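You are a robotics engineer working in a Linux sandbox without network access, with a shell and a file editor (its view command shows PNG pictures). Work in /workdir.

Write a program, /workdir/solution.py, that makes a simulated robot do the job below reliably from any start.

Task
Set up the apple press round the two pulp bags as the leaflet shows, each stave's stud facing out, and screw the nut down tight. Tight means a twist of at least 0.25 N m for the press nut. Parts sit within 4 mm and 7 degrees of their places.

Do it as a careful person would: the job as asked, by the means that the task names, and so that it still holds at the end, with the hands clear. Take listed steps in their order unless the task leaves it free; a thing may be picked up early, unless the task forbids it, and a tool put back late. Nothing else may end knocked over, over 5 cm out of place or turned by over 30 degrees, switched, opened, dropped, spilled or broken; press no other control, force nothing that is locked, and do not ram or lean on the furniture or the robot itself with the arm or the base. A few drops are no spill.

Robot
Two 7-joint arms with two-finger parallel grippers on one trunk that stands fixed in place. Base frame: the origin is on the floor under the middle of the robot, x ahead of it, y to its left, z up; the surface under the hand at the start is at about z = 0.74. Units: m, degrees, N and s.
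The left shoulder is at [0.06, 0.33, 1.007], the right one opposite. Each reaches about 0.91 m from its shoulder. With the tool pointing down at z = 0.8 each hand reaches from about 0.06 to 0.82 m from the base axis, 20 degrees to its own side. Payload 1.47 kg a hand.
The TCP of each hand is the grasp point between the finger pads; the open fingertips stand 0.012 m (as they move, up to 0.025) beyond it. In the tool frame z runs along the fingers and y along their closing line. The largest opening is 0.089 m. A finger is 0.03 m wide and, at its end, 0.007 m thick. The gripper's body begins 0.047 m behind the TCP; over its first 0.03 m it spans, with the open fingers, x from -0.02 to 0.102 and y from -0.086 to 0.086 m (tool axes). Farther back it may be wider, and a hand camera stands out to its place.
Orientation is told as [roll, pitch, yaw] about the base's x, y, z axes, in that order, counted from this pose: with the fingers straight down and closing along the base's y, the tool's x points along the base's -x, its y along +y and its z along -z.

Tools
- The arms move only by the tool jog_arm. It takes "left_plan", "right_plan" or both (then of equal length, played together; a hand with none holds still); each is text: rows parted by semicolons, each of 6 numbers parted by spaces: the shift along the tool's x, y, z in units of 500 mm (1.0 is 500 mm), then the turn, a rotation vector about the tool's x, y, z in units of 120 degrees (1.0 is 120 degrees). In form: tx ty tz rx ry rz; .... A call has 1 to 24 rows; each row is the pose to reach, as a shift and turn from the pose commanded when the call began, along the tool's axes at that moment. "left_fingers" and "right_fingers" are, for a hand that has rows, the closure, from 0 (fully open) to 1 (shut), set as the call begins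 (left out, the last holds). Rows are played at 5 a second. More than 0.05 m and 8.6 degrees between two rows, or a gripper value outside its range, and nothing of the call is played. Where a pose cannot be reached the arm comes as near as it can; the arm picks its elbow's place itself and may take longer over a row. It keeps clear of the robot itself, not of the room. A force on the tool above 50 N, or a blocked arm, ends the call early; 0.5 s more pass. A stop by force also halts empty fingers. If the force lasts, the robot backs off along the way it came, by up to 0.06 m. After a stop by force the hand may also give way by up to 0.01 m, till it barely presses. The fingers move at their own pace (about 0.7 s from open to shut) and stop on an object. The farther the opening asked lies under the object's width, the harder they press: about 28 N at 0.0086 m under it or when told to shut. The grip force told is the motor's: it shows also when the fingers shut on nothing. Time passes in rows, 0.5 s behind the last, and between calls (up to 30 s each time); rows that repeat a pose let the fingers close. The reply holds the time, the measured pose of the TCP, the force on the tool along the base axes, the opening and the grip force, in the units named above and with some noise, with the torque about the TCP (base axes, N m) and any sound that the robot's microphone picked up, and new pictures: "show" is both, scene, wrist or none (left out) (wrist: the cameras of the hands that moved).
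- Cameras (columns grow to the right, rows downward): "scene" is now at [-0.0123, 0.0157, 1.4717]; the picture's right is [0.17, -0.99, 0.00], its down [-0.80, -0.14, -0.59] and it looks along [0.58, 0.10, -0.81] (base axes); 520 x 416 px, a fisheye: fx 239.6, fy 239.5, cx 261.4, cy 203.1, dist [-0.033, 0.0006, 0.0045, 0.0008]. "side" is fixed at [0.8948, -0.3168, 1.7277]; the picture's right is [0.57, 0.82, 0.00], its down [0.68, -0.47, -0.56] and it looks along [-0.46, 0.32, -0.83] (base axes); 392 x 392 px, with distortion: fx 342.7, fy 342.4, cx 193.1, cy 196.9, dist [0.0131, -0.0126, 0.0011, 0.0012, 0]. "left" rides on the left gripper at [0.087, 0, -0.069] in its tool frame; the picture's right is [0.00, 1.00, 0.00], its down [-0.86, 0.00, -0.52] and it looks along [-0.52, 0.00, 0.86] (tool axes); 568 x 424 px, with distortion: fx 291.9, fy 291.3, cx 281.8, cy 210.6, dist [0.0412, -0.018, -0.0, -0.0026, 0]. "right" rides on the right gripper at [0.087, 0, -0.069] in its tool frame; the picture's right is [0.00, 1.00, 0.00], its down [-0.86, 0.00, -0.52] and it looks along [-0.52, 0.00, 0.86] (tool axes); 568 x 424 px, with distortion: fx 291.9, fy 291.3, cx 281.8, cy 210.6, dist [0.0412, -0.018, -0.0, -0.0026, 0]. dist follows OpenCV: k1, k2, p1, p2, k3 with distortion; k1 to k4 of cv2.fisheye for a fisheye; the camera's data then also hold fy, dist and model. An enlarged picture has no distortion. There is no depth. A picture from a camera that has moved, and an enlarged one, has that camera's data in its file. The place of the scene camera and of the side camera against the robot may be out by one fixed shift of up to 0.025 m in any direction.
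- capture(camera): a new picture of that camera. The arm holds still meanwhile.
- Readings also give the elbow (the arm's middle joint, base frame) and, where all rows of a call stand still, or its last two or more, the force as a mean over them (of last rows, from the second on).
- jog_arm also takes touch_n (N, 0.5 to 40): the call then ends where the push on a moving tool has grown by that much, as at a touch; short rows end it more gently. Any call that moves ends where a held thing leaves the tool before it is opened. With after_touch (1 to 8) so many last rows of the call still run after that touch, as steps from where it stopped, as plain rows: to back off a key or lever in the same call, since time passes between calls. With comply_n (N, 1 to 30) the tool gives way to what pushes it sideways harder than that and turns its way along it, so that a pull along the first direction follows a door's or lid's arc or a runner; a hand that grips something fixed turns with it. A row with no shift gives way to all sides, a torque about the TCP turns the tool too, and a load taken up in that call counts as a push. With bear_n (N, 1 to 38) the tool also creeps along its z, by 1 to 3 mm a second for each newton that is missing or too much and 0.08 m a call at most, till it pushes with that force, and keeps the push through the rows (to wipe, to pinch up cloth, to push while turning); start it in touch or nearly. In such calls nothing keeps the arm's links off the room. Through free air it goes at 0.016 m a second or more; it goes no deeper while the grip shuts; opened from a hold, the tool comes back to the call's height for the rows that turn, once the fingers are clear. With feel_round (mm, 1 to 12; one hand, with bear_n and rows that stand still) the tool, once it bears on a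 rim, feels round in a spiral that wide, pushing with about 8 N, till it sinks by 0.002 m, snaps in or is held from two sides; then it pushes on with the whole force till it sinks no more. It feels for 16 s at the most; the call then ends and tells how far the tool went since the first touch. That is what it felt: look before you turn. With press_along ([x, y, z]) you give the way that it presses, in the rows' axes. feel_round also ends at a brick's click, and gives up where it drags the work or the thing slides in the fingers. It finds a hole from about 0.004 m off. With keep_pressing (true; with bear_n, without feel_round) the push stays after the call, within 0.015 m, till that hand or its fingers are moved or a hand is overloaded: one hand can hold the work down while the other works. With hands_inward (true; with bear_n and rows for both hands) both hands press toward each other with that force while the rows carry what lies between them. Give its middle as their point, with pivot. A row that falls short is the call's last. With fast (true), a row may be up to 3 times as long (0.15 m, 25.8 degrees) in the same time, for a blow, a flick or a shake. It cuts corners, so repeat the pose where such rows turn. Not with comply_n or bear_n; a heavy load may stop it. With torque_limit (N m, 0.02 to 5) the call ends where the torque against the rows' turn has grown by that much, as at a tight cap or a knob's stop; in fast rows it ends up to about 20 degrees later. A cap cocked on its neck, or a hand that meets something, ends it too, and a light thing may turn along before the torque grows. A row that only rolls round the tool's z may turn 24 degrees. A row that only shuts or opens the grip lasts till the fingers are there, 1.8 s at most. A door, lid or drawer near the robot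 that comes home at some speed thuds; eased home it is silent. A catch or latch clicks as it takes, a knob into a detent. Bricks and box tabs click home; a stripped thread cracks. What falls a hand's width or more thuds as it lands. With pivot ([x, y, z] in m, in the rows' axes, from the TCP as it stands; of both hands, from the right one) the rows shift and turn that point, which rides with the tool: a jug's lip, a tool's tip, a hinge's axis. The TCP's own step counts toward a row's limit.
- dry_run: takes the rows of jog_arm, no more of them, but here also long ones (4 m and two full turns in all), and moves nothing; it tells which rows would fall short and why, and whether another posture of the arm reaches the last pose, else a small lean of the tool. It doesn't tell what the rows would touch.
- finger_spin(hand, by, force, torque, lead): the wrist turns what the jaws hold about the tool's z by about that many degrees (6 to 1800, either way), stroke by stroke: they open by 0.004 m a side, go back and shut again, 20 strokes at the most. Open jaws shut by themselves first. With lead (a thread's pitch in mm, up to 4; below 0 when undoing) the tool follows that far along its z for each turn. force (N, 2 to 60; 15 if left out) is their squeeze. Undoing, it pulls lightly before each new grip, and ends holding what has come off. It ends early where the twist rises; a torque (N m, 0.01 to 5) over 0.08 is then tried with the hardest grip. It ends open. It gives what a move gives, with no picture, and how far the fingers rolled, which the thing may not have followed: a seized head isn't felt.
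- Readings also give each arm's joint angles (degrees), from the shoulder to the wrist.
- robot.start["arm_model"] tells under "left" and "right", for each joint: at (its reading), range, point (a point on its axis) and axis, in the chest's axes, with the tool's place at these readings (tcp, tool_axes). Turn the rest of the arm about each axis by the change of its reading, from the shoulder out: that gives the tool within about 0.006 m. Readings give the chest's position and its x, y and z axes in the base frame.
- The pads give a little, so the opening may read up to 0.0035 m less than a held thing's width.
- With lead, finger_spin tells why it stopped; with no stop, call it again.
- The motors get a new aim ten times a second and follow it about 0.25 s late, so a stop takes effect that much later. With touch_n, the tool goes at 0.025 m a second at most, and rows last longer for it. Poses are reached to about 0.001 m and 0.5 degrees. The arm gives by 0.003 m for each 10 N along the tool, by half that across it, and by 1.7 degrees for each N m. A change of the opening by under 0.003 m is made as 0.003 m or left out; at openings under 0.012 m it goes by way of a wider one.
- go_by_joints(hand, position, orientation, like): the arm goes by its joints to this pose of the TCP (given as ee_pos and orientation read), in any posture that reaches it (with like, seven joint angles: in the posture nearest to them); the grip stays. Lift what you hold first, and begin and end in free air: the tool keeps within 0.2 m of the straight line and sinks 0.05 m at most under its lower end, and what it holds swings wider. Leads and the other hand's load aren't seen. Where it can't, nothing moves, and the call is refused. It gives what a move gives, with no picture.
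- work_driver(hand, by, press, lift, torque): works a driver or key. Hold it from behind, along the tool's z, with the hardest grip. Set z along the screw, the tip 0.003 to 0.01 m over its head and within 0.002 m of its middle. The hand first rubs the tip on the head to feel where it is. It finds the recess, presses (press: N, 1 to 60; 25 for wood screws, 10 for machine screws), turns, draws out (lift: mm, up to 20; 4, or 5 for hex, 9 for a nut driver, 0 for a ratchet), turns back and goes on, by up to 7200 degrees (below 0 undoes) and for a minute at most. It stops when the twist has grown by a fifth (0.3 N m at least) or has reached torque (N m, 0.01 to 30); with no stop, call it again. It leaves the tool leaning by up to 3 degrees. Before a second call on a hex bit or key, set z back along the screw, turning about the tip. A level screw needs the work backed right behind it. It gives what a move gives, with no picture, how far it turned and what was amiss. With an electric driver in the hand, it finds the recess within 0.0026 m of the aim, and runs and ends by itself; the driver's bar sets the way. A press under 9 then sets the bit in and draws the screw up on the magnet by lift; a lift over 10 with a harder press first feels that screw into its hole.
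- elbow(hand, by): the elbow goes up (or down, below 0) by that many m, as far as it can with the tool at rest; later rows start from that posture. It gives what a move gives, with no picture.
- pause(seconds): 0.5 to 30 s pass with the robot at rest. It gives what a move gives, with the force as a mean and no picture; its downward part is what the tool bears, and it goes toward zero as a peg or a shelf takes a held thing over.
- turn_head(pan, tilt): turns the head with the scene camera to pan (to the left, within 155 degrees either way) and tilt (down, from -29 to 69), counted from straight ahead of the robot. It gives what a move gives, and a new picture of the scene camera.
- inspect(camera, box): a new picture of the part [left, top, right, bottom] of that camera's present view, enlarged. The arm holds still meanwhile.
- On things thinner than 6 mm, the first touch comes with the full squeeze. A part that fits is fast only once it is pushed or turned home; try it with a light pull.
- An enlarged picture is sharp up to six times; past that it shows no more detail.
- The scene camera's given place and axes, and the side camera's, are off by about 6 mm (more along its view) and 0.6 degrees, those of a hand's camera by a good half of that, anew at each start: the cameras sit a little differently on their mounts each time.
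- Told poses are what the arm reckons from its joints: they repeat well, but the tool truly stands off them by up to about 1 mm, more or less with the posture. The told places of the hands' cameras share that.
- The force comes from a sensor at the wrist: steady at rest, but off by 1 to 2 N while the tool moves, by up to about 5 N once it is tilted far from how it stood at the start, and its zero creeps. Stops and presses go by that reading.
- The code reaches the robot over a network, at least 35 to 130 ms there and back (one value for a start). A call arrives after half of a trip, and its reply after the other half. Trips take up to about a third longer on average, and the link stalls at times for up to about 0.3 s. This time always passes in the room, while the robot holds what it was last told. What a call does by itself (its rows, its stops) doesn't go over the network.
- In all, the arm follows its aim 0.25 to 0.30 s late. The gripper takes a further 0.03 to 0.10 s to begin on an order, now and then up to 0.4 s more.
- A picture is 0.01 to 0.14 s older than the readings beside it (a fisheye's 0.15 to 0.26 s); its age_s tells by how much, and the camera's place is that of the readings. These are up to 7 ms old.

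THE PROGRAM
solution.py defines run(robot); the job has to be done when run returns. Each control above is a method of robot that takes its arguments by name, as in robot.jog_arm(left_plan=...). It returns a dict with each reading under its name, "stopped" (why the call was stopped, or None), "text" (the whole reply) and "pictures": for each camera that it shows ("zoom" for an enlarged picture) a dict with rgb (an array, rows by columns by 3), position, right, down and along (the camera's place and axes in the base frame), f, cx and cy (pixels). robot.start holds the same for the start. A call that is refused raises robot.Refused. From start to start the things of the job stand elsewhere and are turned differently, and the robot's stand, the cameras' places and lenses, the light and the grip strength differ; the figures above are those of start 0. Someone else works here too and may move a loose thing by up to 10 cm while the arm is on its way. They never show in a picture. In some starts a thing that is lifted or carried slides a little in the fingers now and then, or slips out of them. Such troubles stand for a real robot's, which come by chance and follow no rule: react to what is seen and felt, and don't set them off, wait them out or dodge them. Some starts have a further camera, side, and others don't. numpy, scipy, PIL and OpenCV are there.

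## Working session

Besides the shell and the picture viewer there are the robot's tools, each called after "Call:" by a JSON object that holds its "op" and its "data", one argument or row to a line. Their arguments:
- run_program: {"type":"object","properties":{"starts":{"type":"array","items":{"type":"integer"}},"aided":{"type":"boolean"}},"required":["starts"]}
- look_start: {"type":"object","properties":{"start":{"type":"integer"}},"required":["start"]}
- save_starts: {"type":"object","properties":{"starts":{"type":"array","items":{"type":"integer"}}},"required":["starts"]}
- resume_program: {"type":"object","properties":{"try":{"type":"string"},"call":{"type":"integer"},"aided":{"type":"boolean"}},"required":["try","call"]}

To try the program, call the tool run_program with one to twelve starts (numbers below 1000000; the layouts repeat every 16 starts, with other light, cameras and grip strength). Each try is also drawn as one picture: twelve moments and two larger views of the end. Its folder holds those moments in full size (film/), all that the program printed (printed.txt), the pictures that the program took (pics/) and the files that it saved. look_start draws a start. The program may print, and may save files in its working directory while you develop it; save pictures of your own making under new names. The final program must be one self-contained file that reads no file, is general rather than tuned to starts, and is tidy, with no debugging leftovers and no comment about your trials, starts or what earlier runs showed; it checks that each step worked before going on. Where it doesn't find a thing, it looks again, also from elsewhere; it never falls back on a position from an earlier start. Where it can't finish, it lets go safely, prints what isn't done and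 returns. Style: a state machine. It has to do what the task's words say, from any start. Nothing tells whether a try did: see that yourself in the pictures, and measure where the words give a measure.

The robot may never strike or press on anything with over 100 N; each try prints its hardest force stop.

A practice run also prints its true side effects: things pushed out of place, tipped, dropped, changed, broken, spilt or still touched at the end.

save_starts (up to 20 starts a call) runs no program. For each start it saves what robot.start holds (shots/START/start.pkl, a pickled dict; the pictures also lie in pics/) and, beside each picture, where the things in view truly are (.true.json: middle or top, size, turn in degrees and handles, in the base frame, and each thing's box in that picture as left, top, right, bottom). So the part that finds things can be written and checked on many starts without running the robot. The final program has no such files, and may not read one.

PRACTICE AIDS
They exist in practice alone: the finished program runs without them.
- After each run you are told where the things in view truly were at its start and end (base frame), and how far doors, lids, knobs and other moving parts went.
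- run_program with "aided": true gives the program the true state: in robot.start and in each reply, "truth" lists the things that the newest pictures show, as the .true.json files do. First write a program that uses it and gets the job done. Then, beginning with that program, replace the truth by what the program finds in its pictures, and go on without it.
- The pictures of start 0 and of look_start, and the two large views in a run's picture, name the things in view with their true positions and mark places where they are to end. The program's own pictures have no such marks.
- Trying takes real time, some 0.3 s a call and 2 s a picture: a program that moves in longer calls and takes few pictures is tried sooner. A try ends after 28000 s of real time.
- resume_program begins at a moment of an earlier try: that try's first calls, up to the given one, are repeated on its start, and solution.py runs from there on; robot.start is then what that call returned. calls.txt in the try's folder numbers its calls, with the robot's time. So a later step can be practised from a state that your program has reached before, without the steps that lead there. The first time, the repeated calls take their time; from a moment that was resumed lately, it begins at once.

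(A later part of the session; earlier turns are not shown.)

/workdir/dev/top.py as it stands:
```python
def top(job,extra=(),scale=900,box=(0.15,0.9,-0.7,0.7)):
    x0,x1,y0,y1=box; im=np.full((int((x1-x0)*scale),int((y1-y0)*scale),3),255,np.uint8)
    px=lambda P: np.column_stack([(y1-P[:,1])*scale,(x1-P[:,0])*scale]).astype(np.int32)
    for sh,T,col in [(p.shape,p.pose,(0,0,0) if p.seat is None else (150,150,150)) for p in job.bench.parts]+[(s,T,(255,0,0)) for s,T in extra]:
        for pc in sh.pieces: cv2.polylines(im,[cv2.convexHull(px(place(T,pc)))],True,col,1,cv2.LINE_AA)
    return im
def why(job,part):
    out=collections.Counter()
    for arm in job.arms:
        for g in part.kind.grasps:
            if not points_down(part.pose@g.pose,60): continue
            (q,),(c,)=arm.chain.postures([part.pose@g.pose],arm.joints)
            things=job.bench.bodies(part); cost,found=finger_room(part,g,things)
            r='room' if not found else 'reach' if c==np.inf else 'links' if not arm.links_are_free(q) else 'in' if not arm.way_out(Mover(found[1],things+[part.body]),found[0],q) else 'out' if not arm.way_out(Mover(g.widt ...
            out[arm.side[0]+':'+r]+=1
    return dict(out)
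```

Call:
{"op": "run_program", "data": {
  "starts": [310,311,312,313,314,315,316,317,318,319],
  "aided": false
}}

```text
start 310: the program ran to its end; ended at 1366 s after 663 calls; force stops 0; side effects: none; picture: runs/041_start310/film.png
truly, at the start (base frame, m): pulp bag middle [0.42, 0.376, 0.784], turned 90.0 degrees; half plate middle [0.418, 0.563, 0.761], turned -166.0 degrees; pulp bag middle [0.42, 0.294, 0.784], turned -90.0 degrees; half plate middle [0.412, -0.337, 0.761], turned -18.0 degrees; stave middle [0.554, 0.546, 0.746], turned 131.0 degrees; stave middle [0.654, 0.527, 0.746], turned -153.0 degrees; stave middle [0.682, 0.435, 0.746], turned 82.0 degrees; stave middle [0.487, 0.23, 0.746], turned 138.0 degrees; stave middle [0.652, 0.361, 0.746], turned -27.0 degrees; stave middle [0.508, -0.375, 0.746], turned -137.0 degrees; stave middle [0.687, -0.242, 0.746], turned 179.0 degrees; stave middle [0.424, -0.042, 0.754], turned -179.0 degrees; stave middle [0.639, -0.074, 0.746], turned 18.0 degrees; stave middle [0.379, -0.239, 0.746], turned 59.0 degrees; press hoop middle [0.435, -0.135, 0.748], turned 0.0 degrees; bridge block middle [0.325, 0.149, 0.752], turned -147.0 degrees
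truly, at the end (base frame, m): pulp bag middle [0.536, 0.129, 0.816], turned 91.0 degrees; half plate middle [0.534, 0.13, 0.877], turned 89.0 degrees; pulp bag middle [0.534, 0.069, 0.816], turned -88.0 degrees; half plate middle [0.536, 0.068, 0.877], turned -91.0 degrees; stave middle [0.536, 0.165, 0.832], turned 180.0 degrees; stave middle [0.535, 0.035, 0.832], turned 1.0 degrees; stave middle [0.497, 0.047, 0.832], turned -36.0 degrees; stave middle [0.598, 0.08, 0.832], turned 72.0 degrees; stave middle [0.473, 0.12, 0.832], turned -108.0 degrees; stave middle [0.573, 0.153, 0.832], turned 144.0 degrees; stave middle [0.473, 0.08, 0.832], turned -72.0 degrees; stave middle [0.597, 0.12, 0.832], turned 108.0 degrees; stave middle [0.573, 0.047, 0.832], turned 36.0 degrees; stave middle [0.497, 0.153, 0.832], turned -144.0 degrees; press hoop middle [0.536, 0.099, 0.87], turned -89.0 degrees; bridge block middle [0.535, 0.1, 0.91], turned -90.0 degrees
PICK: the left hand missed the half plate
The press is set up and the nut is tight.

start 311: the program ran to its end; ended at 1193 s after 615 calls; force stops 0; side effects: none; picture: runs/041_start311/film.png
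truly, at the start (base frame, m): pulp bag middle [0.374, 0.24, 0.784], turned 87.0 degrees; half plate middle [0.382, 0.429, 0.761], turned 172.0 degrees; pulp bag middle [0.37, 0.159, 0.784], turned -93.0 degrees; half plate middle [0.324, -0.478, 0.761], turned -172.0 degrees; stave middle [0.676, 0.328, 0.796], turned 15.0 degrees; stave middle [0.287, 0.255, 0.749], turned -15.0 degrees; stave middle [0.455, 0.134, 0.746], turned 169.0 degrees; stave middle [0.544, 0.426, 0.746], turned -95.0 degrees; stave middle [0.623, 0.132, 0.746], turned -171.0 degrees; stave middle [0.629, -0.173, 0.746], turned -113.0 degrees; stave middle [0.54, -0.411, 0.746], turned 170.0 degrees; stave middle [0.436, -0.506, 0.746], turned 38.0 degrees; stave middle [0.675, -0.276, 0.746], turned -162.0 degrees; stave middle [0.475, -0.412, 0.746], turned -18.0 degrees; press hoop middle [0.431, -0.289, 0.748], turned 2.0 degrees; bridge block middle [0.357, 0.045, 0.752], turned -100.0 degrees
truly, at the end (base frame, m): pulp bag middle [0.535, -0.021, 0.816], turned 95.0 degrees; half plate middle [0.536, -0.019, 0.877], turned 90.0 degrees; pulp bag middle [0.536, -0.081, 0.816], turned -91.0 degrees; half plate middle [0.535, -0.081, 0.877], turned -90.0 degrees; stave middle [0.473, -0.03, 0.832], turned -108.0 degrees; stave middle [0.598, -0.07, 0.832], turned 72.0 degrees; stave middle [0.574, -0.103, 0.832], turned 36.0 degrees; stave middle [0.597, -0.03, 0.832], turned 108.0 degrees; stave middle [0.497, -0.104, 0.832], turned -36.0 degrees; stave middle [0.472, -0.071, 0.832], turned -72.0 degrees; stave middle [0.535, -0.115, 0.832], turned 0.0 degrees; stave middle [0.535, 0.015, 0.832], turned -180.0 degrees; stave middle [0.573, 0.003, 0.832], turned 144.0 degrees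; stave middle [0.497, 0.003, 0.832], turned -144.0 degrees; press hoop middle [0.535, -0.051, 0.87], turned 90.0 degrees; bridge block middle [0.535, -0.049, 0.91], turned -90.0 degrees
LOOK: the right arm has no clear way
HAND_OVER: the stave has slid in the fingers
PICK: the hoop left the right hand
PICK: the bridge left the right hand
The press is set up and the nut is tight.

start 312: the program ran to its end; ended at 1145 s after 582 calls; force stops 0; side effects: none; picture: runs/041_start312/film.png
truly, at the start (base frame, m): pulp bag middle [0.42, 0.226, 0.784], turned 90.0 degrees; half plate middle [0.465, 0.405, 0.761], turned 131.0 degrees; pulp bag middle [0.42, 0.144, 0.784], turned -90.0 degrees; half plate middle [0.426, -0.529, 0.761], turned 175.0 degrees; stave middle [0.618, 0.376, 0.746], turned 67.0 degrees; stave middle [0.361, 0.373, 0.746], turned 33.0 degrees; stave middle [0.336, 0.243, 0.751], turned 17.0 degrees; stave middle [0.394, 0.082, 0.746], turned -100.0 degrees; stave middle [0.361, 0.295, 0.751], turned 45.0 degrees; stave middle [0.617, -0.447, 0.764], turned -104.0 degrees; stave middle [0.555, -0.523, 0.746], turned 8.0 degrees; stave middle [0.641, -0.207, 0.746], turned 36.0 degrees; stave middle [0.443, -0.386, 0.748], turned 63.0 degrees; stave middle [0.724, -0.416, 0.746], turned 142.0 degrees; press hoop middle [0.401, -0.264, 0.748], turned 3.0 degrees; bridge block middle [0.345, 0.01, 0.752], turned -90.0 degrees
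truly, at the end (base frame, m): pulp bag middle [0.537, -0.02, 0.816], turned 90.0 degrees; half plate middle [0.535, -0.019, 0.877], turned 90.0 degrees; pulp bag middle [0.533, -0.081, 0.816], turned -89.0 degrees; half plate middle [0.535, -0.082, 0.877], turned -90.0 degrees; stave middle [0.497, -0.103, 0.832], turned -37.0 degrees; stave middle [0.597, -0.031, 0.832], turned 108.0 degrees; stave middle [0.536, -0.115, 0.832], turned 0.0 degrees; stave middle [0.597, -0.071, 0.832], turned 72.0 degrees; stave middle [0.473, -0.07, 0.832], turned -72.0 degrees; stave middle [0.574, 0.002, 0.832], turned 144.0 degrees; stave middle [0.535, 0.015, 0.832], turned -180.0 degrees; stave middle [0.574, -0.103, 0.832], turned 36.0 degrees; stave middle [0.473, -0.03, 0.832], turned -108.0 degrees; stave middle [0.497, 0.003, 0.832], turned -144.0 degrees; press hoop middle [0.536, -0.051, 0.87], turned 90.0 degrees; bridge block middle [0.535, -0.05, 0.91], turned -90.0 degrees
The press is set up and the nut is tight.

start 313: the program ran to its end; ended at 2554 s after 1220 calls; force stops 0; side effects: none; picture: runs/041_start313/film.png
truly, at the start (base frame, m): pulp bag middle [0.43, 0.265, 0.784], turned 94.0 degrees; half plate middle [0.448, 0.443, 0.761], turned -4.0 degrees; pulp bag middle [0.436, 0.184, 0.784], turned -86.0 degrees; half plate middle [0.392, -0.563, 0.761], turned -49.0 degrees; stave middle [0.648, 0.366, 0.746], turned 81.0 degrees; stave middle [0.668, 0.32, 0.747], turned -82.0 degrees; stave middle [0.319, 0.129, 0.746], turned 176.0 degrees; stave middle [0.382, 0.394, 0.746], turned -118.0 degrees; stave middle [0.531, 0.09, 0.746], turned -5.0 degrees; stave middle [0.308, -0.106, 0.752], turned 65.0 degrees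; stave middle [0.308, -0.261, 0.752], turned -83.0 degrees; stave middle [0.657, -0.402, 0.749], turned 76.0 degrees; stave middle [0.425, -0.438, 0.746], turned -80.0 degrees; stave middle [0.553, -0.511, 0.746], turned 144.0 degrees; press hoop middle [0.429, -0.277, 0.748], turned 9.0 degrees; bridge block middle [0.34, 0.053, 0.752], turned -176.0 degrees
truly, at the end (base frame, m): pulp bag middle [0.534, -0.08, 0.816], turned -89.0 degrees; half plate middle [0.448, 0.443, 0.761], turned -4.0 degrees; pulp bag middle [0.535, -0.021, 0.816], turned 89.0 degrees; half plate middle [0.392, -0.563, 0.761], turned -49.0 degrees; stave middle [0.473, -0.07, 0.832], turned -72.0 degrees; stave middle [0.497, -0.103, 0.832], turned -36.0 degrees; stave middle [0.573, 0.003, 0.832], turned 144.0 degrees; stave middle [0.597, -0.03, 0.832], turned 108.0 degrees; stave middle [0.535, -0.115, 0.832], turned 0.0 degrees; stave middle [0.496, 0.003, 0.832], turned -144.0 degrees; stave middle [0.473, -0.031, 0.832], turned -108.0 degrees; stave middle [0.534, 0.015, 0.832], turned -179.0 degrees; stave middle [0.425, -0.438, 0.746], turned -80.0 degrees; stave middle [0.574, -0.103, 0.832], turned 36.0 degrees; press hoop middle [0.429, -0.277, 0.748], turned 9.0 degrees; bridge block middle [0.34, 0.053, 0.752], turned -176.0 degrees
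CHOOSE: no bag is in sight
CHOOSE: no bag is in sight
CHOOSE: no stave is in sight
CHOOSE: no stave is in sight
CHOOSE: no stave is in sight
CHOOSE: no stave is in sight
CHOOSE: no stave is in sight
CHOOSE: no stave is in sight
CHOOSE: no stave is in sight
CHOOSE: no stave is in sight
CHOOSE: no stave is in sight
CHOOSE: no stave is in sight
CHOOSE: no stave is in sight
CHOOSE: no stave is in sight
CHOOSE: no stave is in sight
CHOOSE: no stave is in sight
CHOOSE: no stave is in sight
CHOOSE: no stave is in sight
CHOOSE: no stave is in sight
CHOOSE: no stave is in sight
CHOOSE: no stave is in sight
CHOOSE: no stave is in sight
CHOOSE: no stave is in sight
Not done: 1 x stave not set, 1 x hoop not set, 2 x half plate not set, 1 x bridge not set, 1 x washer not set, 1 x nut not set, nut not tight.

start 314: the program ran to its end; ended at 1253 s after 646 calls; force stops 0; side effects: none; picture: runs/041_start314/film.png
truly, at the start (base frame, m): pulp bag middle [0.37, 0.376, 0.784], turned 90.0 degrees; half plate middle [0.373, 0.615, 0.761], turned 113.0 degrees; pulp bag middle [0.37, 0.294, 0.784], turned -90.0 degrees; half plate middle [0.437, -0.329, 0.761], turned -86.0 degrees; stave middle [0.439, 0.239, 0.746], turned -81.0 degrees; stave middle [0.485, 0.469, 0.747], turned 145.0 degrees; stave middle [0.402, 0.541, 0.746], turned -4.0 degrees; stave middle [0.291, 0.483, 0.746], turned -8.0 degrees; stave middle [0.609, 0.241, 0.746], turned 16.0 degrees; stave middle [0.317, -0.03, 0.746], turned 21.0 degrees; stave middle [0.415, -0.405, 0.746], turned 118.0 degrees; stave middle [0.636, -0.287, 0.746], turned 26.0 degrees; stave middle [0.492, -0.385, 0.746], turned -30.0 degrees; stave middle [0.585, -0.152, 0.746], turned -2.0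 degrees; press hoop middle [0.382, -0.164, 0.748], turned 88.0 degrees; bridge block middle [0.297, 0.165, 0.752], turned -66.0 degrees
truly, at the end (base frame, m): pulp bag middle [0.486, 0.131, 0.816], turned 90.0 degrees; half plate middle [0.486, 0.13, 0.877], turned 90.0 degrees; pulp bag middle [0.486, 0.07, 0.816], turned -91.0 degrees; half plate middle [0.486, 0.067, 0.877], turned -90.0 degrees; stave middle [0.548, 0.08, 0.832], turned 72.0 degrees; stave middle [0.423, 0.12, 0.832], turned -108.0 degrees; stave middle [0.547, 0.12, 0.832], turned 108.0 degrees; stave middle [0.485, 0.034, 0.832], turned 0.0 degrees; stave middle [0.447, 0.047, 0.832], turned -36.0 degrees; stave middle [0.486, 0.166, 0.832], turned 180.0 degrees; stave middle [0.447, 0.153, 0.832], turned -144.0 degrees; stave middle [0.523, 0.153, 0.832], turned 144.0 degrees; stave middle [0.423, 0.08, 0.832], turned -72.0 degrees; stave middle [0.523, 0.047, 0.832], turned 36.0 degrees; press hoop middle [0.486, 0.1, 0.87], turned 90.0 degrees; bridge block middle [0.485, 0.1, 0.91], turned -90.0 degrees
PICK: the stave left the left hand
PICK: the hoop left the left hand
The press is set up and the nut is tight.

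start 315: the program ran to its end; ended at 1157 s after 583 calls; force stops 0; side effects: none; picture: runs/041_start315/film.png
truly, at the start (base frame, m): pulp bag middle [0.383, 0.302, 0.784], turned 84.0 degrees; half plate middle [0.54, 0.482, 0.761], turned -5.0 degrees; pulp bag middle [0.375, 0.221, 0.784], turned -96.0 degrees; half plate middle [0.48, -0.476, 0.761], turned -174.0 degrees; stave middle [0.381, 0.448, 0.746], turned -153.0 degrees; stave middle [0.403, 0.489, 0.746], turned 21.0 degrees; stave middle [0.631, 0.402, 0.748], turned 23.0 degrees; stave middle [0.525, 0.149, 0.746], turned -24.0 degrees; stave middle [0.641, 0.285, 0.746], turned -14.0 degrees; stave middle [0.639, -0.193, 0.747], turned -13.0 degrees; stave middle [0.655, -0.42, 0.746], turned -25.0 degrees; stave middle [0.384, -0.46, 0.746], turned 56.0 degrees; stave middle [0.389, -0.527, 0.746], turned 71.0 degrees; stave middle [0.669, -0.254, 0.746], turned 170.0 degrees; press hoop middle [0.427, -0.242, 0.748], turned 12.0 degrees; bridge block middle [0.33, 0.086, 0.752], turned -33.0 degrees
truly, at the end (base frame, m): pulp bag middle [0.536, 0.03, 0.816], turned 91.0 degrees; half plate middle [0.535, 0.032, 0.877], turned 89.0 degrees; pulp bag middle [0.536, -0.03, 0.816], turned -91.0 degrees; half plate middle [0.536, -0.03, 0.877], turned -90.0 degrees; stave middle [0.597, -0.02, 0.832], turned 72.0 degrees; stave middle [0.573, -0.054, 0.832], turned 36.0 degrees; stave middle [0.535, -0.066, 0.832], turned 0.0 degrees; stave middle [0.597, 0.019, 0.832], turned 108.0 degrees; stave middle [0.472, 0.02, 0.832], turned -108.0 degrees; stave middle [0.497, -0.054, 0.832], turned -36.0 degrees; stave middle [0.573, 0.053, 0.832], turned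 144.0 degrees; stave middle [0.497, 0.053, 0.832], turned -144.0 degrees; stave middle [0.535, 0.065, 0.832], turned 180.0 degrees; stave middle [0.473, -0.021, 0.832], turned -72.0 degrees; press hoop middle [0.534, -0.001, 0.87], turned 90.0 degrees; bridge block middle [0.536, 0.0, 0.91], turned -90.0 degrees
PICK: the right hand missed the half plate
The press is set up and the nut is tight.

start 316: the program ran to its end; ended at 1626 s after 883 calls; force stops 0; side effects: none; picture: runs/041_start316/film.png
truly, at the start (base frame, m): pulp bag middle [0.39, 0.29, 0.784], turned 89.0 degrees; half plate middle [0.35, 0.485, 0.761], turned 26.0 degrees; pulp bag middle [0.388, 0.208, 0.784], turned -91.0 degrees; half plate middle [0.335, -0.458, 0.761], turned -56.0 degrees; stave middle [0.499, 0.364, 0.746], turned 173.0 degrees; stave middle [0.585, 0.435, 0.746], turned 54.0 degrees; stave middle [0.494, 0.248, 0.754], turned 142.0 degrees; stave middle [0.498, 0.139, 0.777], turned 172.0 degrees; stave middle [0.3, 0.309, 0.749], turned -25.0 degrees; stave middle [0.602, -0.296, 0.746], turned 161.0 degrees; stave middle [0.558, -0.138, 0.768], turned 93.0 degrees; stave middle [0.465, -0.466, 0.746], turned -170.0 degrees; stave middle [0.53, -0.381, 0.796], turned 179.0 degrees; stave middle [0.618, -0.164, 0.748], turned 165.0 degrees; press hoop middle [0.353, -0.263, 0.748], turned 0.0 degrees; bridge block middle [0.262, 0.063, 0.752], turned -90.0 degrees
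truly, at the end (base frame, m): pulp bag middle [0.486, 0.03, 0.816], turned 91.0 degrees; half plate middle [0.485, -0.031, 0.877], turned -90.0 degrees; pulp bag middle [0.486, -0.029, 0.816], turned -91.0 degrees; half plate middle [0.485, 0.032, 0.877], turned 90.0 degrees; stave middle [0.485, 0.065, 0.832], turned 180.0 degrees; stave middle [0.523, -0.053, 0.832], turned 36.0 degrees; stave middle [0.523, 0.053, 0.832], turned 144.0 degrees; stave middle [0.423, 0.021, 0.832], turned -108.0 degrees; stave middle [0.547, -0.02, 0.832], turned 72.0 degrees; stave middle [0.547, 0.021, 0.832], turned 108.0 degrees; stave middle [0.422, -0.02, 0.832], turned -73.0 degrees; stave middle [0.446, 0.053, 0.832], turned -144.0 degrees; stave middle [0.485, -0.065, 0.832], turned 0.0 degrees; stave middle [0.446, -0.054, 0.832], turned -36.0 degrees; press hoop middle [0.485, -0.001, 0.87], turned 90.0 degrees; bridge block middle [0.485, 0.0, 0.91], turned -90.0 degrees
LOOK: the stave is not where it was
LINE_UP: the left arm has no clear way
LOOK: the stave has less room than it seemed
PICK: the right hand missed the stave
PICK: the right arm fell short
PICK: the right hand missed the stave
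LOOK: the right arm has no clear way
LOOK: the stave has less room than it seemed
PICK: the right arm fell short
LOOK: the right arm has no clear way
PICK: the right arm fell short
PICK: the right hand missed the stave
The press is set up and the nut is tight.

start 317: the program ran to its end; ended at 1124 s after 559 calls; force stops 0; side effects: none; picture: runs/041_start317/film.png
truly, at the start (base frame, m): pulp bag middle [0.395, 0.294, 0.784], turned 77.0 degrees; half plate middle [0.345, 0.463, 0.761], turned 77.0 degrees; pulp bag middle [0.376, 0.214, 0.784], turned -103.0 degrees; half plate middle [0.446, -0.491, 0.761], turned 11.0 degrees; stave middle [0.6, 0.454, 0.746], turned 44.0 degrees; stave middle [0.641, 0.44, 0.796], turned -45.0 degrees; stave middle [0.621, 0.022, 0.746], turned -28.0 degrees; stave middle [0.614, 0.337, 0.746], turned 177.0 degrees; stave middle [0.29, 0.016, 0.746], turned -110.0 degrees; stave middle [0.614, -0.313, 0.746], turned -176.0 degrees; stave middle [0.329, -0.345, 0.746], turned -38.0 degrees; stave middle [0.609, -0.15, 0.746], turned -17.0 degrees; stave middle [0.604, -0.453, 0.748], turned 16.0 degrees; stave middle [0.396, -0.338, 0.752], turned -24.0 degrees; press hoop middle [0.39, -0.229, 0.748], turned -6.0 degrees; bridge block middle [0.28, 0.094, 0.752], turned 90.0 degrees
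truly, at the end (base frame, m): pulp bag middle [0.487, 0.029, 0.816], turned 91.0 degrees; half plate middle [0.485, -0.032, 0.877], turned -90.0 degrees; pulp bag middle [0.486, -0.03, 0.816], turned -91.0 degrees; half plate middle [0.485, 0.031, 0.877], turned 90.0 degrees; stave middle [0.547, -0.02, 0.832], turned 72.0 degrees; stave middle [0.524, 0.053, 0.832], turned 144.0 degrees; stave middle [0.485, -0.065, 0.832], turned 0.0 degrees; stave middle [0.524, -0.053, 0.832], turned 36.0 degrees; stave middle [0.423, -0.02, 0.832], turned -71.0 degrees; stave middle [0.423, 0.02, 0.832], turned -108.0 degrees; stave middle [0.447, 0.053, 0.832], turned -144.0 degrees; stave middle [0.547, 0.021, 0.832], turned 108.0 degrees; stave middle [0.447, -0.053, 0.832], turned -36.0 degrees; stave middle [0.485, 0.066, 0.832], turned -180.0 degrees; press hoop middle [0.485, 0.0, 0.87], turned 90.0 degrees; bridge block middle [0.485, 0.0, 0.91], turned 90.0 degrees
LOOK: the stave has less room than it seemed
The press is set up and the nut is tight.

start 318: the program ran to its end; ended at 1156 s after 603 calls; force stops 0; side effects: none; picture: runs/041_start318/film.png
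truly, at the start (base frame, m): pulp bag middle [0.37, 0.276, 0.784], turned 90.0 degrees; half plate middle [0.334, 0.468, 0.761], turned 163.0 degrees; pulp bag middle [0.37, 0.194, 0.784], turned -90.0 degrees; half plate middle [0.386, -0.415, 0.761], turned 126.0 degrees; stave middle [0.276, 0.187, 0.746], turned 168.0 degrees; stave middle [0.457, 0.327, 0.746], turned -5.0 degrees; stave middle [0.57, 0.471, 0.746], turned -2.0 degrees; stave middle [0.659, 0.341, 0.748], turned -118.0 degrees; stave middle [0.501, 0.462, 0.746], turned -29.0 degrees; stave middle [0.505, -0.135, 0.746], turned 115.0 degrees; stave middle [0.251, -0.229, 0.746], turned -175.0 degrees; stave middle [0.586, -0.09, 0.746], turned 170.0 degrees; stave middle [0.617, -0.359, 0.746], turned -124.0 degrees; stave middle [0.55, -0.438, 0.746], turned 123.0 degrees; press hoop middle [0.385, -0.235, 0.748], turned 0.0 degrees; bridge block middle [0.286, 0.021, 0.752], turned 53.0 degrees
truly, at the end (base frame, m): pulp bag middle [0.487, 0.03, 0.816], turned 90.0 degrees; half plate middle [0.484, -0.031, 0.877], turned -90.0 degrees; pulp bag middle [0.486, -0.029, 0.816], turned -91.0 degrees; half plate middle [0.485, 0.031, 0.877], turned 90.0 degrees; stave middle [0.547, -0.02, 0.832], turned 72.0 degrees; stave middle [0.485, -0.066, 0.832], turned 0.0 degrees; stave middle [0.422, 0.02, 0.832], turned -109.0 degrees; stave middle [0.485, 0.065, 0.832], turned -180.0 degrees; stave middle [0.523, 0.052, 0.832], turned 144.0 degrees; stave middle [0.523, -0.053, 0.832], turned 36.0 degrees; stave middle [0.447, -0.053, 0.832], turned -36.0 degrees; stave middle [0.423, -0.021, 0.832], turned -72.0 degrees; stave middle [0.547, 0.019, 0.832], turned 108.0 degrees; stave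 middle [0.447, 0.053, 0.832], turned -144.0 degrees; press hoop middle [0.484, -0.001, 0.87], turned 90.0 degrees; bridge block middle [0.485, 0.0, 0.91], turned 90.0 degrees
PICK: the stave left the left hand
PICK: the right hand missed the half plate
The press is set up and the nut is tight.

start 319: the program ran to its end; ended at 1339 s after 647 calls; force stops 0; side effects: none; picture: runs/041_start319/film.png
truly, at the start (base frame, m): pulp bag middle [0.472, 0.213, 0.784], turned 85.0 degrees; half plate middle [0.508, 0.381, 0.761], turned 12.0 degrees; pulp bag middle [0.465, 0.132, 0.784], turned -95.0 degrees; half plate middle [0.456, -0.541, 0.761], turned -144.0 degrees; stave middle [0.367, 0.16, 0.749], turned -162.0 degrees; stave middle [0.631, 0.342, 0.746], turned -125.0 degrees; stave middle [0.413, 0.337, 0.746], turned 148.0 degrees; stave middle [0.34, 0.103, 0.745], turned 58.0 degrees; stave middle [0.715, -0.139, 0.746], turned -12.0 degrees; stave middle [0.425, -0.187, 0.746], turned 155.0 degrees; stave middle [0.54, -0.478, 0.746], turned -39.0 degrees; stave middle [0.544, -0.4, 0.748], turned 106.0 degrees; stave middle [0.689, -0.413, 0.748], turned 16.0 degrees; stave middle [0.595, -0.368, 0.796], turned -20.0 degrees; press hoop middle [0.442, -0.328, 0.748], turned -24.0 degrees; bridge block middle [0.378, 0.005, 0.752], turned -95.0 degrees
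truly, at the end (base frame, m): pulp bag middle [0.582, -0.02, 0.816], turned 90.0 degrees; half plate middle [0.586, -0.082, 0.877], turned -90.0 degrees; pulp bag middle [0.584, -0.081, 0.816], turned -90.0 degrees; half plate middle [0.585, -0.019, 0.877], turned 90.0 degrees; stave middle [0.547, -0.103, 0.832], turned -36.0 degrees; stave middle [0.522, -0.07, 0.832], turned -72.0 degrees; stave middle [0.584, 0.015, 0.832], turned -180.0 degrees; stave middle [0.647, -0.07, 0.832], turned 72.0 degrees; stave middle [0.523, -0.029, 0.832], turned -108.0 degrees; stave middle [0.546, 0.003, 0.832], turned -144.0 degrees; stave middle [0.647, -0.03, 0.832], turned 108.0 degrees; stave middle [0.585, -0.116, 0.832], turned 0.0 degrees; stave middle [0.624, -0.103, 0.832], turned 36.0 degrees; stave middle [0.624, 0.003, 0.832], turned 143.0 degrees; press hoop middle [0.584, -0.05, 0.87], turned 90.0 degrees; bridge block middle [0.586, -0.05, 0.91], turned -90.0 degrees
PICK: the left hand missed the stave
PICK: the left hand missed the half plate
SEAT: the washer stopped -2 mm over its seat
SEAT: the washer stopped -2 mm over its seat
SEAT: the washer stopped -2 mm over its seat
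The press is set up and the nut is tight.
```

```bash
cd /workdir && cat dev/lg.sh dev/pics.py; head -30 runs/041_start313/log.txt | cut -c1-200; ls runs/041_start313/pics | head -60
```

```text
#!/bin/bash
# lg.sh RUN [from to]: compact log
d=$(ls -d /workdir/runs/$1* 2>/dev/null | head -1); [ -d "$1" ] && d=$1
awk -v a=${2:-0} -v b=${3:-99999} '/^\[[0-9]+ /{n=substr($1,2)+0} n>=a&&n<=b' $d/log.txt | grep -v "force on the tool changed by as much\|stop [0-9]* touch\|\] CARRY\|\] CHOOSE\|\] PICK\|\] VERIFY\|\] RECOVER" | sed 's/np.float64//g; s/  */ /g; s/\[ /[/g; s/ c 0.0 n/ n/; s/ cpu=/,/; s/ opening / o/' | cut -c1-${W:-170}
"""pics.py RUN n n-n... [cols=3] [k=scale]: montage of a run's pictures (by call number) into tmp/a.png"""
import sys,glob; sys.path.insert(0,'/workdir/dev')
from tools import *
d=glob.glob(f'/workdir/runs/{sys.argv[1]}*')[0]; cols=3; ims=[]; k=1; fs=pic_files(d)
for a in sys.argv[2:]:
    if a.startswith('cols='): cols=int(a[5:]); continue
    if a.startswith('k='): k=float(a[2:]); continue
    lo,hi=(list(map(int,a.split('-')))*2)[:2]
    for n,f in fs.items():
        if lo<=n<=hi:
            im=load(f)['rgb']; im=cv2.resize(im,None,fx=k,fy=k,interpolation=cv2.INTER_AREA) if k!=1 else im
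            cv2.putText(im,str(n),(5,20),0,.6,(0,255,255),2); ims.append(im)
save('a',grid(ims,min(cols,len(ims))))
[0 t=0 cpu=1] FIND_PRESS 
[7 t=11 cpu=2] CALIBRATE 
   calibrate 0.837 [535.55 -50.6  740.43] 0.012 [ 0.4 -1.1  0.2  0.1  0.1  0.1] [-0.   3.9  4.7 -0.1 -0.2  0.3]
   found press:1 leafl:1 rack:2 bag:0 tray:1 bridg:1 hoop:1 washe:0 nut:1 half :1 stave:8 MISSING bag,washer,half plate,stave
[45 t=67 cpu=114] CHOOSE 
   SETBACK no bag is in sight
[45 t=67 cpu=114] RECOVER 
[46 t=98 cpu=114] SURVEY 
   refit stave False q 0.721 c 0.624 n 482.0 [  4.7  -1.3  -0.4  -0.2  -0.1 -24. ]
   refit stave False q 0.717 c 0.745 n 660.0 [ 0.   0.  -0.2  0.1 -0.1  1.5]
   refit stave False q 0.681 c 0.268 n 492.0 [  3.2  -0.2  -0.6  -0.1   0.6 -15.8]
   found press:1 leafl:1 rack:2 bag:1 tray:1 bridg:1 hoop:1 washe:0 nut:1 half :2 stave:8 MISSING bag,washer,stave
[84 t=155 cpu=163] CHOOSE 
[84 t=155 cpu=165] LOOK Pick l bag at [437 183 783] tip [30 28 80] z [-0.17 -0.01 -0.98] opening 0.05 way 2
   refit bag True q 0.606 c 0.434 n 86.0 [-0.1 -2.  -0.1 -0.   0.1  0.3]
[87 t=188 cpu=165] PICK 
   ease [ 0.3  0.1 -0.2 -0.4 -0.2 -0.4] [0.3 0.4 0.6]
   grip 37.6 [0.2 0.2 0.5] [ 0.1  0.2 -0.2]
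[90 t=196 cpu=165] CARRY 
[90 t=196 cpu=165] LINE_UP Placing l bag at [435 182 903] tip [507 -21 856] z [ 0.18  0.01 -0.98] opening 0.048 seat 0
   load bag  q 0.619 c 0.0 n 99.0 [0.2 1.  1.6 0.3 0.7 0.2]
   press press base  q 0.891 c 0.0 n 494.0 [-0.1 -1.   0.9 -0.  -0.  -0.1]
[93 t=203 cpu=166] SEAT 
   stop 95 stopped in row 8 (left hand): the force on the tool changed by as much as was asked; the commanded pose now lies on the row's line, as far along as th
   feel True [-1.1 -0.1 -4.7  0.2 -0.  -0.1] [-0.2  -0.1  -1.7   0.05  0.02  0.  ]
[98 t=214 cpu=166] VERIFY 
   seated bag True q 0.667 c 0.0 n 96.0 [-1.3  1.4 -1.3  1.5  0.4 -0.7]
[99 t=214 cpu=166] CHOOSE 
   SETBACK no bag is in sight
[99 t=214 cpu=166] RECOVER 
000_left.json
000_left.png
000_right.json
000_right.png
000_scene.json
000_scene.png
000_side.json
000_side.png
005_left.json
005_left.png
009_right.json
009_right.png
011_zoom.json
011_zoom.png
014_zoom.json
014_zoom.png
018_zoom.json
018_zoom.png
020_right.json
020_right.png
022_right.json
022_right.png
025_right.json
025_right.png
027_right.json
027_right.png
029_right.json
029_right.png
032_right.json
032_right.png
034_zoom.json
034_zoom.png
037_zoom.json
037_zoom.png
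041_zoom.json
041_zoom.png
043_left.json
043_left.png
046_left.json
046_left.png
048_left.json
048_left.png
051_left.json
051_left.png
053_left.json
053_left.png
055_left.json
055_left.png
059_zoom.json
059_zoom.png
062_zoom.json
062_zoom.png
066_zoom.json
066_zoom.png
068_left.json
068_left.png
070_left.json
070_left.png
073_left.json
073_left.png
```

View /workdir/runs/041_start313/film.png

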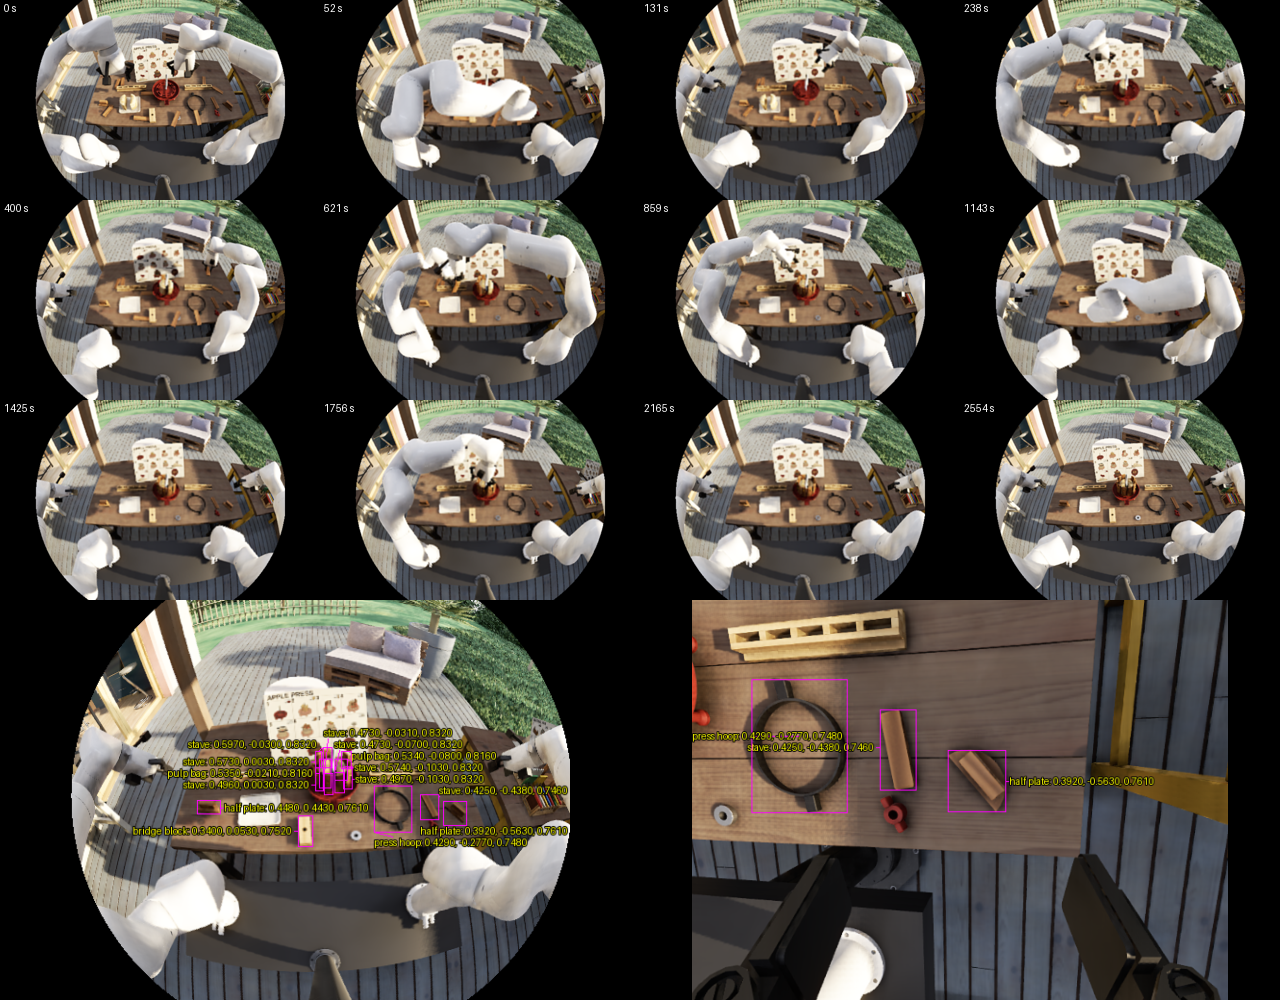

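```bash
cd /workdir && cat dev/tools.py; cat dev/snap.py; cat dev/stress.py | head -80; ls dev; ls shots | wc -l
```

```text
import numpy as np, cv2, json, glob, os, pickle
from scipy.spatial.transform import Rotation as Rot
np.set_printoptions(precision=4,suppress=True,linewidth=200)
def load(png):
    d=json.load(open(png[:-4]+'.json'))
    d={k:(np.array(v) if isinstance(v,list) else v) for k,v in d.items()}
    d['rgb']=cv2.imread(png)[:,:,::-1].copy(); return d
class V:
    def __init__(s,pic,delta=np.zeros(6)):
        s.pic=pic; s.f=pic['f']; s.cx=pic['cx']; s.cy=pic['cy']; s.rgb=pic['rgb']
        if pic.get('model')=='radial':
            K=np.array([[s.f,0,s.cx],[0,pic['fy'],s.cy],[0,0,1]]);K2=K.copy();K2[1,1]=s.f
            s.rgb=cv2.undistort(s.rgb,K,pic['dist'],None,K2)
        s.set(delta)
    def set(s,delta):
        A=Rot.from_matrix(np.array([s.pic['right'],s.pic['down'],s.pic['along']]).T).as_matrix()
        s.pos=s.pic['position']+A@delta[:3]; s.A=A@Rot.from_rotvec(delta[3:]).as_matrix()
    def proj(s,P):
        q=(np.asarray(P)-s.pos)@s.A
        return q[...,:2]/q[...,2:]*s.f+[s.cx,s.cy]
    def ray(s,uv):
        uv=np.asarray(uv,float); d=np.concatenate([(uv-[s.cx,s.cy])/s.f,np.ones(uv.shape[:-1]+(1,))],-1)@s.A.T
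        return d/np.linalg.norm(d,axis=-1,keepdims=True)
    def onz(s,uv,z):
        d=s.ray(uv); return s.pos+d*((z-s.pos[2])/d[...,2:])
    def ortho(s,c,yaw,z,half,res):
        n=int(2*half/res); g=(np.arange(n)-n/2+.5)*res
        X,Y=np.meshgrid(g,-g); a=np.radians(yaw)
        P=np.stack([c[0]+X*np.cos(a)-Y*np.sin(a),c[1]+X*np.sin(a)+Y*np.cos(a),0*X+z],-1)
        uv=s.proj(P).astype(np.float32)
        return cv2.remap(s.rgb,uv[...,0],uv[...,1],cv2.INTER_LINEAR)
def tri(vs,uvs):
    M=np.zeros((3,3));b=np.zeros(3)
    for v,uv in zip(vs,uvs):
        d=v.ray(uv);Q=np.eye(3)-np.outer(d,d);M+=Q;b+=Q@v.pos
    P=np.linalg.solve(M,b); return P,np.array([np.linalg.norm(v.proj(P)-uv) for v,uv in zip(vs,uvs)])
def save(name,rgb): cv2.imwrite('/workdir/tmp/'+name+'.png',np.ascontiguousarray(rgb[:,:,::-1]))
def grid(ims,cols):
    h=max(i.shape[0] for i in ims); w=max(i.shape[1] for i in ims)
    M=np.zeros(((len(ims)+cols-1)//cols*h,cols*w,3),np.uint8)
    for k,i in enumerate(ims): M[k//cols*h:k//cols*h+i.shape[0],k%cols*w:k%cols*w+i.shape[1]]=i
    return M
def pic_files(d):
    fs=sorted((f for f in glob.glob(d+'/pics/*.png') if not os.path.basename(f).startswith('000_')),key=lambda f:int(os.path.basename(f).split('_')[0]))
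    ns=[int(l.split()[0]) for l in open(d+'/calls.txt') if l.split()[-1] in('inspect','capture')]
    return dict(zip(ns[-len(fs):],fs))
"""helpers to look into a snapshot: job=snap('tmp/mock/16',66,'seat')"""
import sys,os; sys.path.insert(0,'/workdir/dev')
exec(compile(open('/workdir/dev/lib.py').read(),'/workdir/dev/lib.py','exec'))
exec(compile(open('/workdir/dev/dev_run.py').read(),'/workdir/dev/dev_run.py','exec'))
def note(*a): print(*[round(float(x),3) if isinstance(x,(float,np.floating)) else x for x in a])
def folder(d): return d if os.path.isdir(d) else glob.glob(f'/workdir/runs/{d}*')[0]
def trace(d): return pickle.load(open(folder(d)+'/trace.pkl','rb'))
def snap(d,n,name=None):
    sn=[x for x in trace(d)['snaps'] if x[0]==n and name in (None,x[1])][0]
    return thaw(sn[2],None)
from tools import pic_files
@functools.cache
def _tr(d): return trace(d)
def readings(d,n):
    R=_tr(d)['replies']
    while 'left_opening' not in R[n][2]: n-=1
    return R[n][2]
def view(d,n,job):
    kw=_tr(d)['replies'][n][1]; r=readings(d,n); arm=job.arms[kw['camera']=='right']
    return View(load(pic_files(folder(d))[n]),arm.camera,tool_of(r,arm.side),r[arm.side+'_opening'])
def over(v,items,k=2,r=1.,blockers=()):
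    im=cv2.resize(v.rgb,None,fx=k,fy=k,interpolation=cv2.INTER_CUBIC)
    for i,(sh,T) in enumerate(items): draw(im,v,sh,T,[(0,255,255),(0,255,0),(255,0,255)][i%3],k,blockers,r)
    return im
"""stress.py RUN...: moves the next part about (<=10 cm, or anywhere with 'all') and sees whether a plan is found"""
exec(open('/workdir/dev/snap.py').read()); exec(open('/workdir/dev/top.py').read())
rng=np.random.default_rng(int(os.environ.get('SEED',0))); N=int(os.environ.get('N',12))
for run in sys.argv[1:]:
    done=set()
    for n,name,data in _tr(run)['snaps']:
        if name!='choose': continue
        job=thaw(data,None); steps=job.open_steps()
        if not steps: continue
        kind,seats=steps[0]; key=(kind.name,len(seats),seats[0]>4)
        if kind.name not in os.environ.get('KINDS',kind.name) or key in done or (kind is STAVES and (len(seats)>1 or seats[0]<5)) or len(job.bench.loose(kind))!=1: continue
        done.add(key); part=job.bench.loose(kind)[0]; T0=part.pose; out=collections.Counter(); t=time.time()
        for k in range(N):
            for _ in range(200):
                by=turn(Z,rng.uniform(0,360))[:3,0]*rng.uniform(.05,.1); m=place(T0,part.shape.middle)
                T=shift(by)@shift(m)@turn(Z,rng.uniform(-40,40))@shift(-m)@T0
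                g=gap(part.shape,T,job.bench.bodies(part),.03)
                if .003<g<(.029 if _<150 else 1): break
            else: continue
            part.pose=T; pl=job.planner.pick([part],seats); how='pick' if pl[0]<7 else 'aside' if pl[1] else None
            how=how or ('drag' if job.planner.drag([part],seats)[1] else 'neigh' if job.planner.pick(job.bench.neighbours([part]),[])[1] else 'NONE')
            out[how]+=1
            if how=='NONE':
                near=min((p for p in job.bench.parts if p is not part),key=lambda p:gap(*part.body,[p.body],.1))
                print('  NONE',run,n,kind.name,(part.middle*1000).round(),round(heading(T)),'gap',round(g*1000),near.kind.name,why(job,part),flush=True)
                pickle.dump((run,n,T),open(f'/workdir/tmp/stress/{run}_{n}_{k}.pkl','wb'))
        print(run,kind.name,dict(out),round(time.time()-t),flush=True)
basic.py
bench.py
benchall.sh
build.py
cal.py
calls.py
dev_run.py
drops.py
ed.py
ends.py
kin0.py
lean.py
lg.sh
lib.py
loads.py
looks.py
mock.py
mocks.sh
mont.py
pics.py
sb.sh
slides.py
snap.py
src_before_tidy
stress.py
tilts.py
times.py
tools.py
top.py
16
```

```bash
cd /workdir && python3 dev/pics.py 041_start313 20-32 43-55 k=0.7 cols=4
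```

```text
(no output)
```

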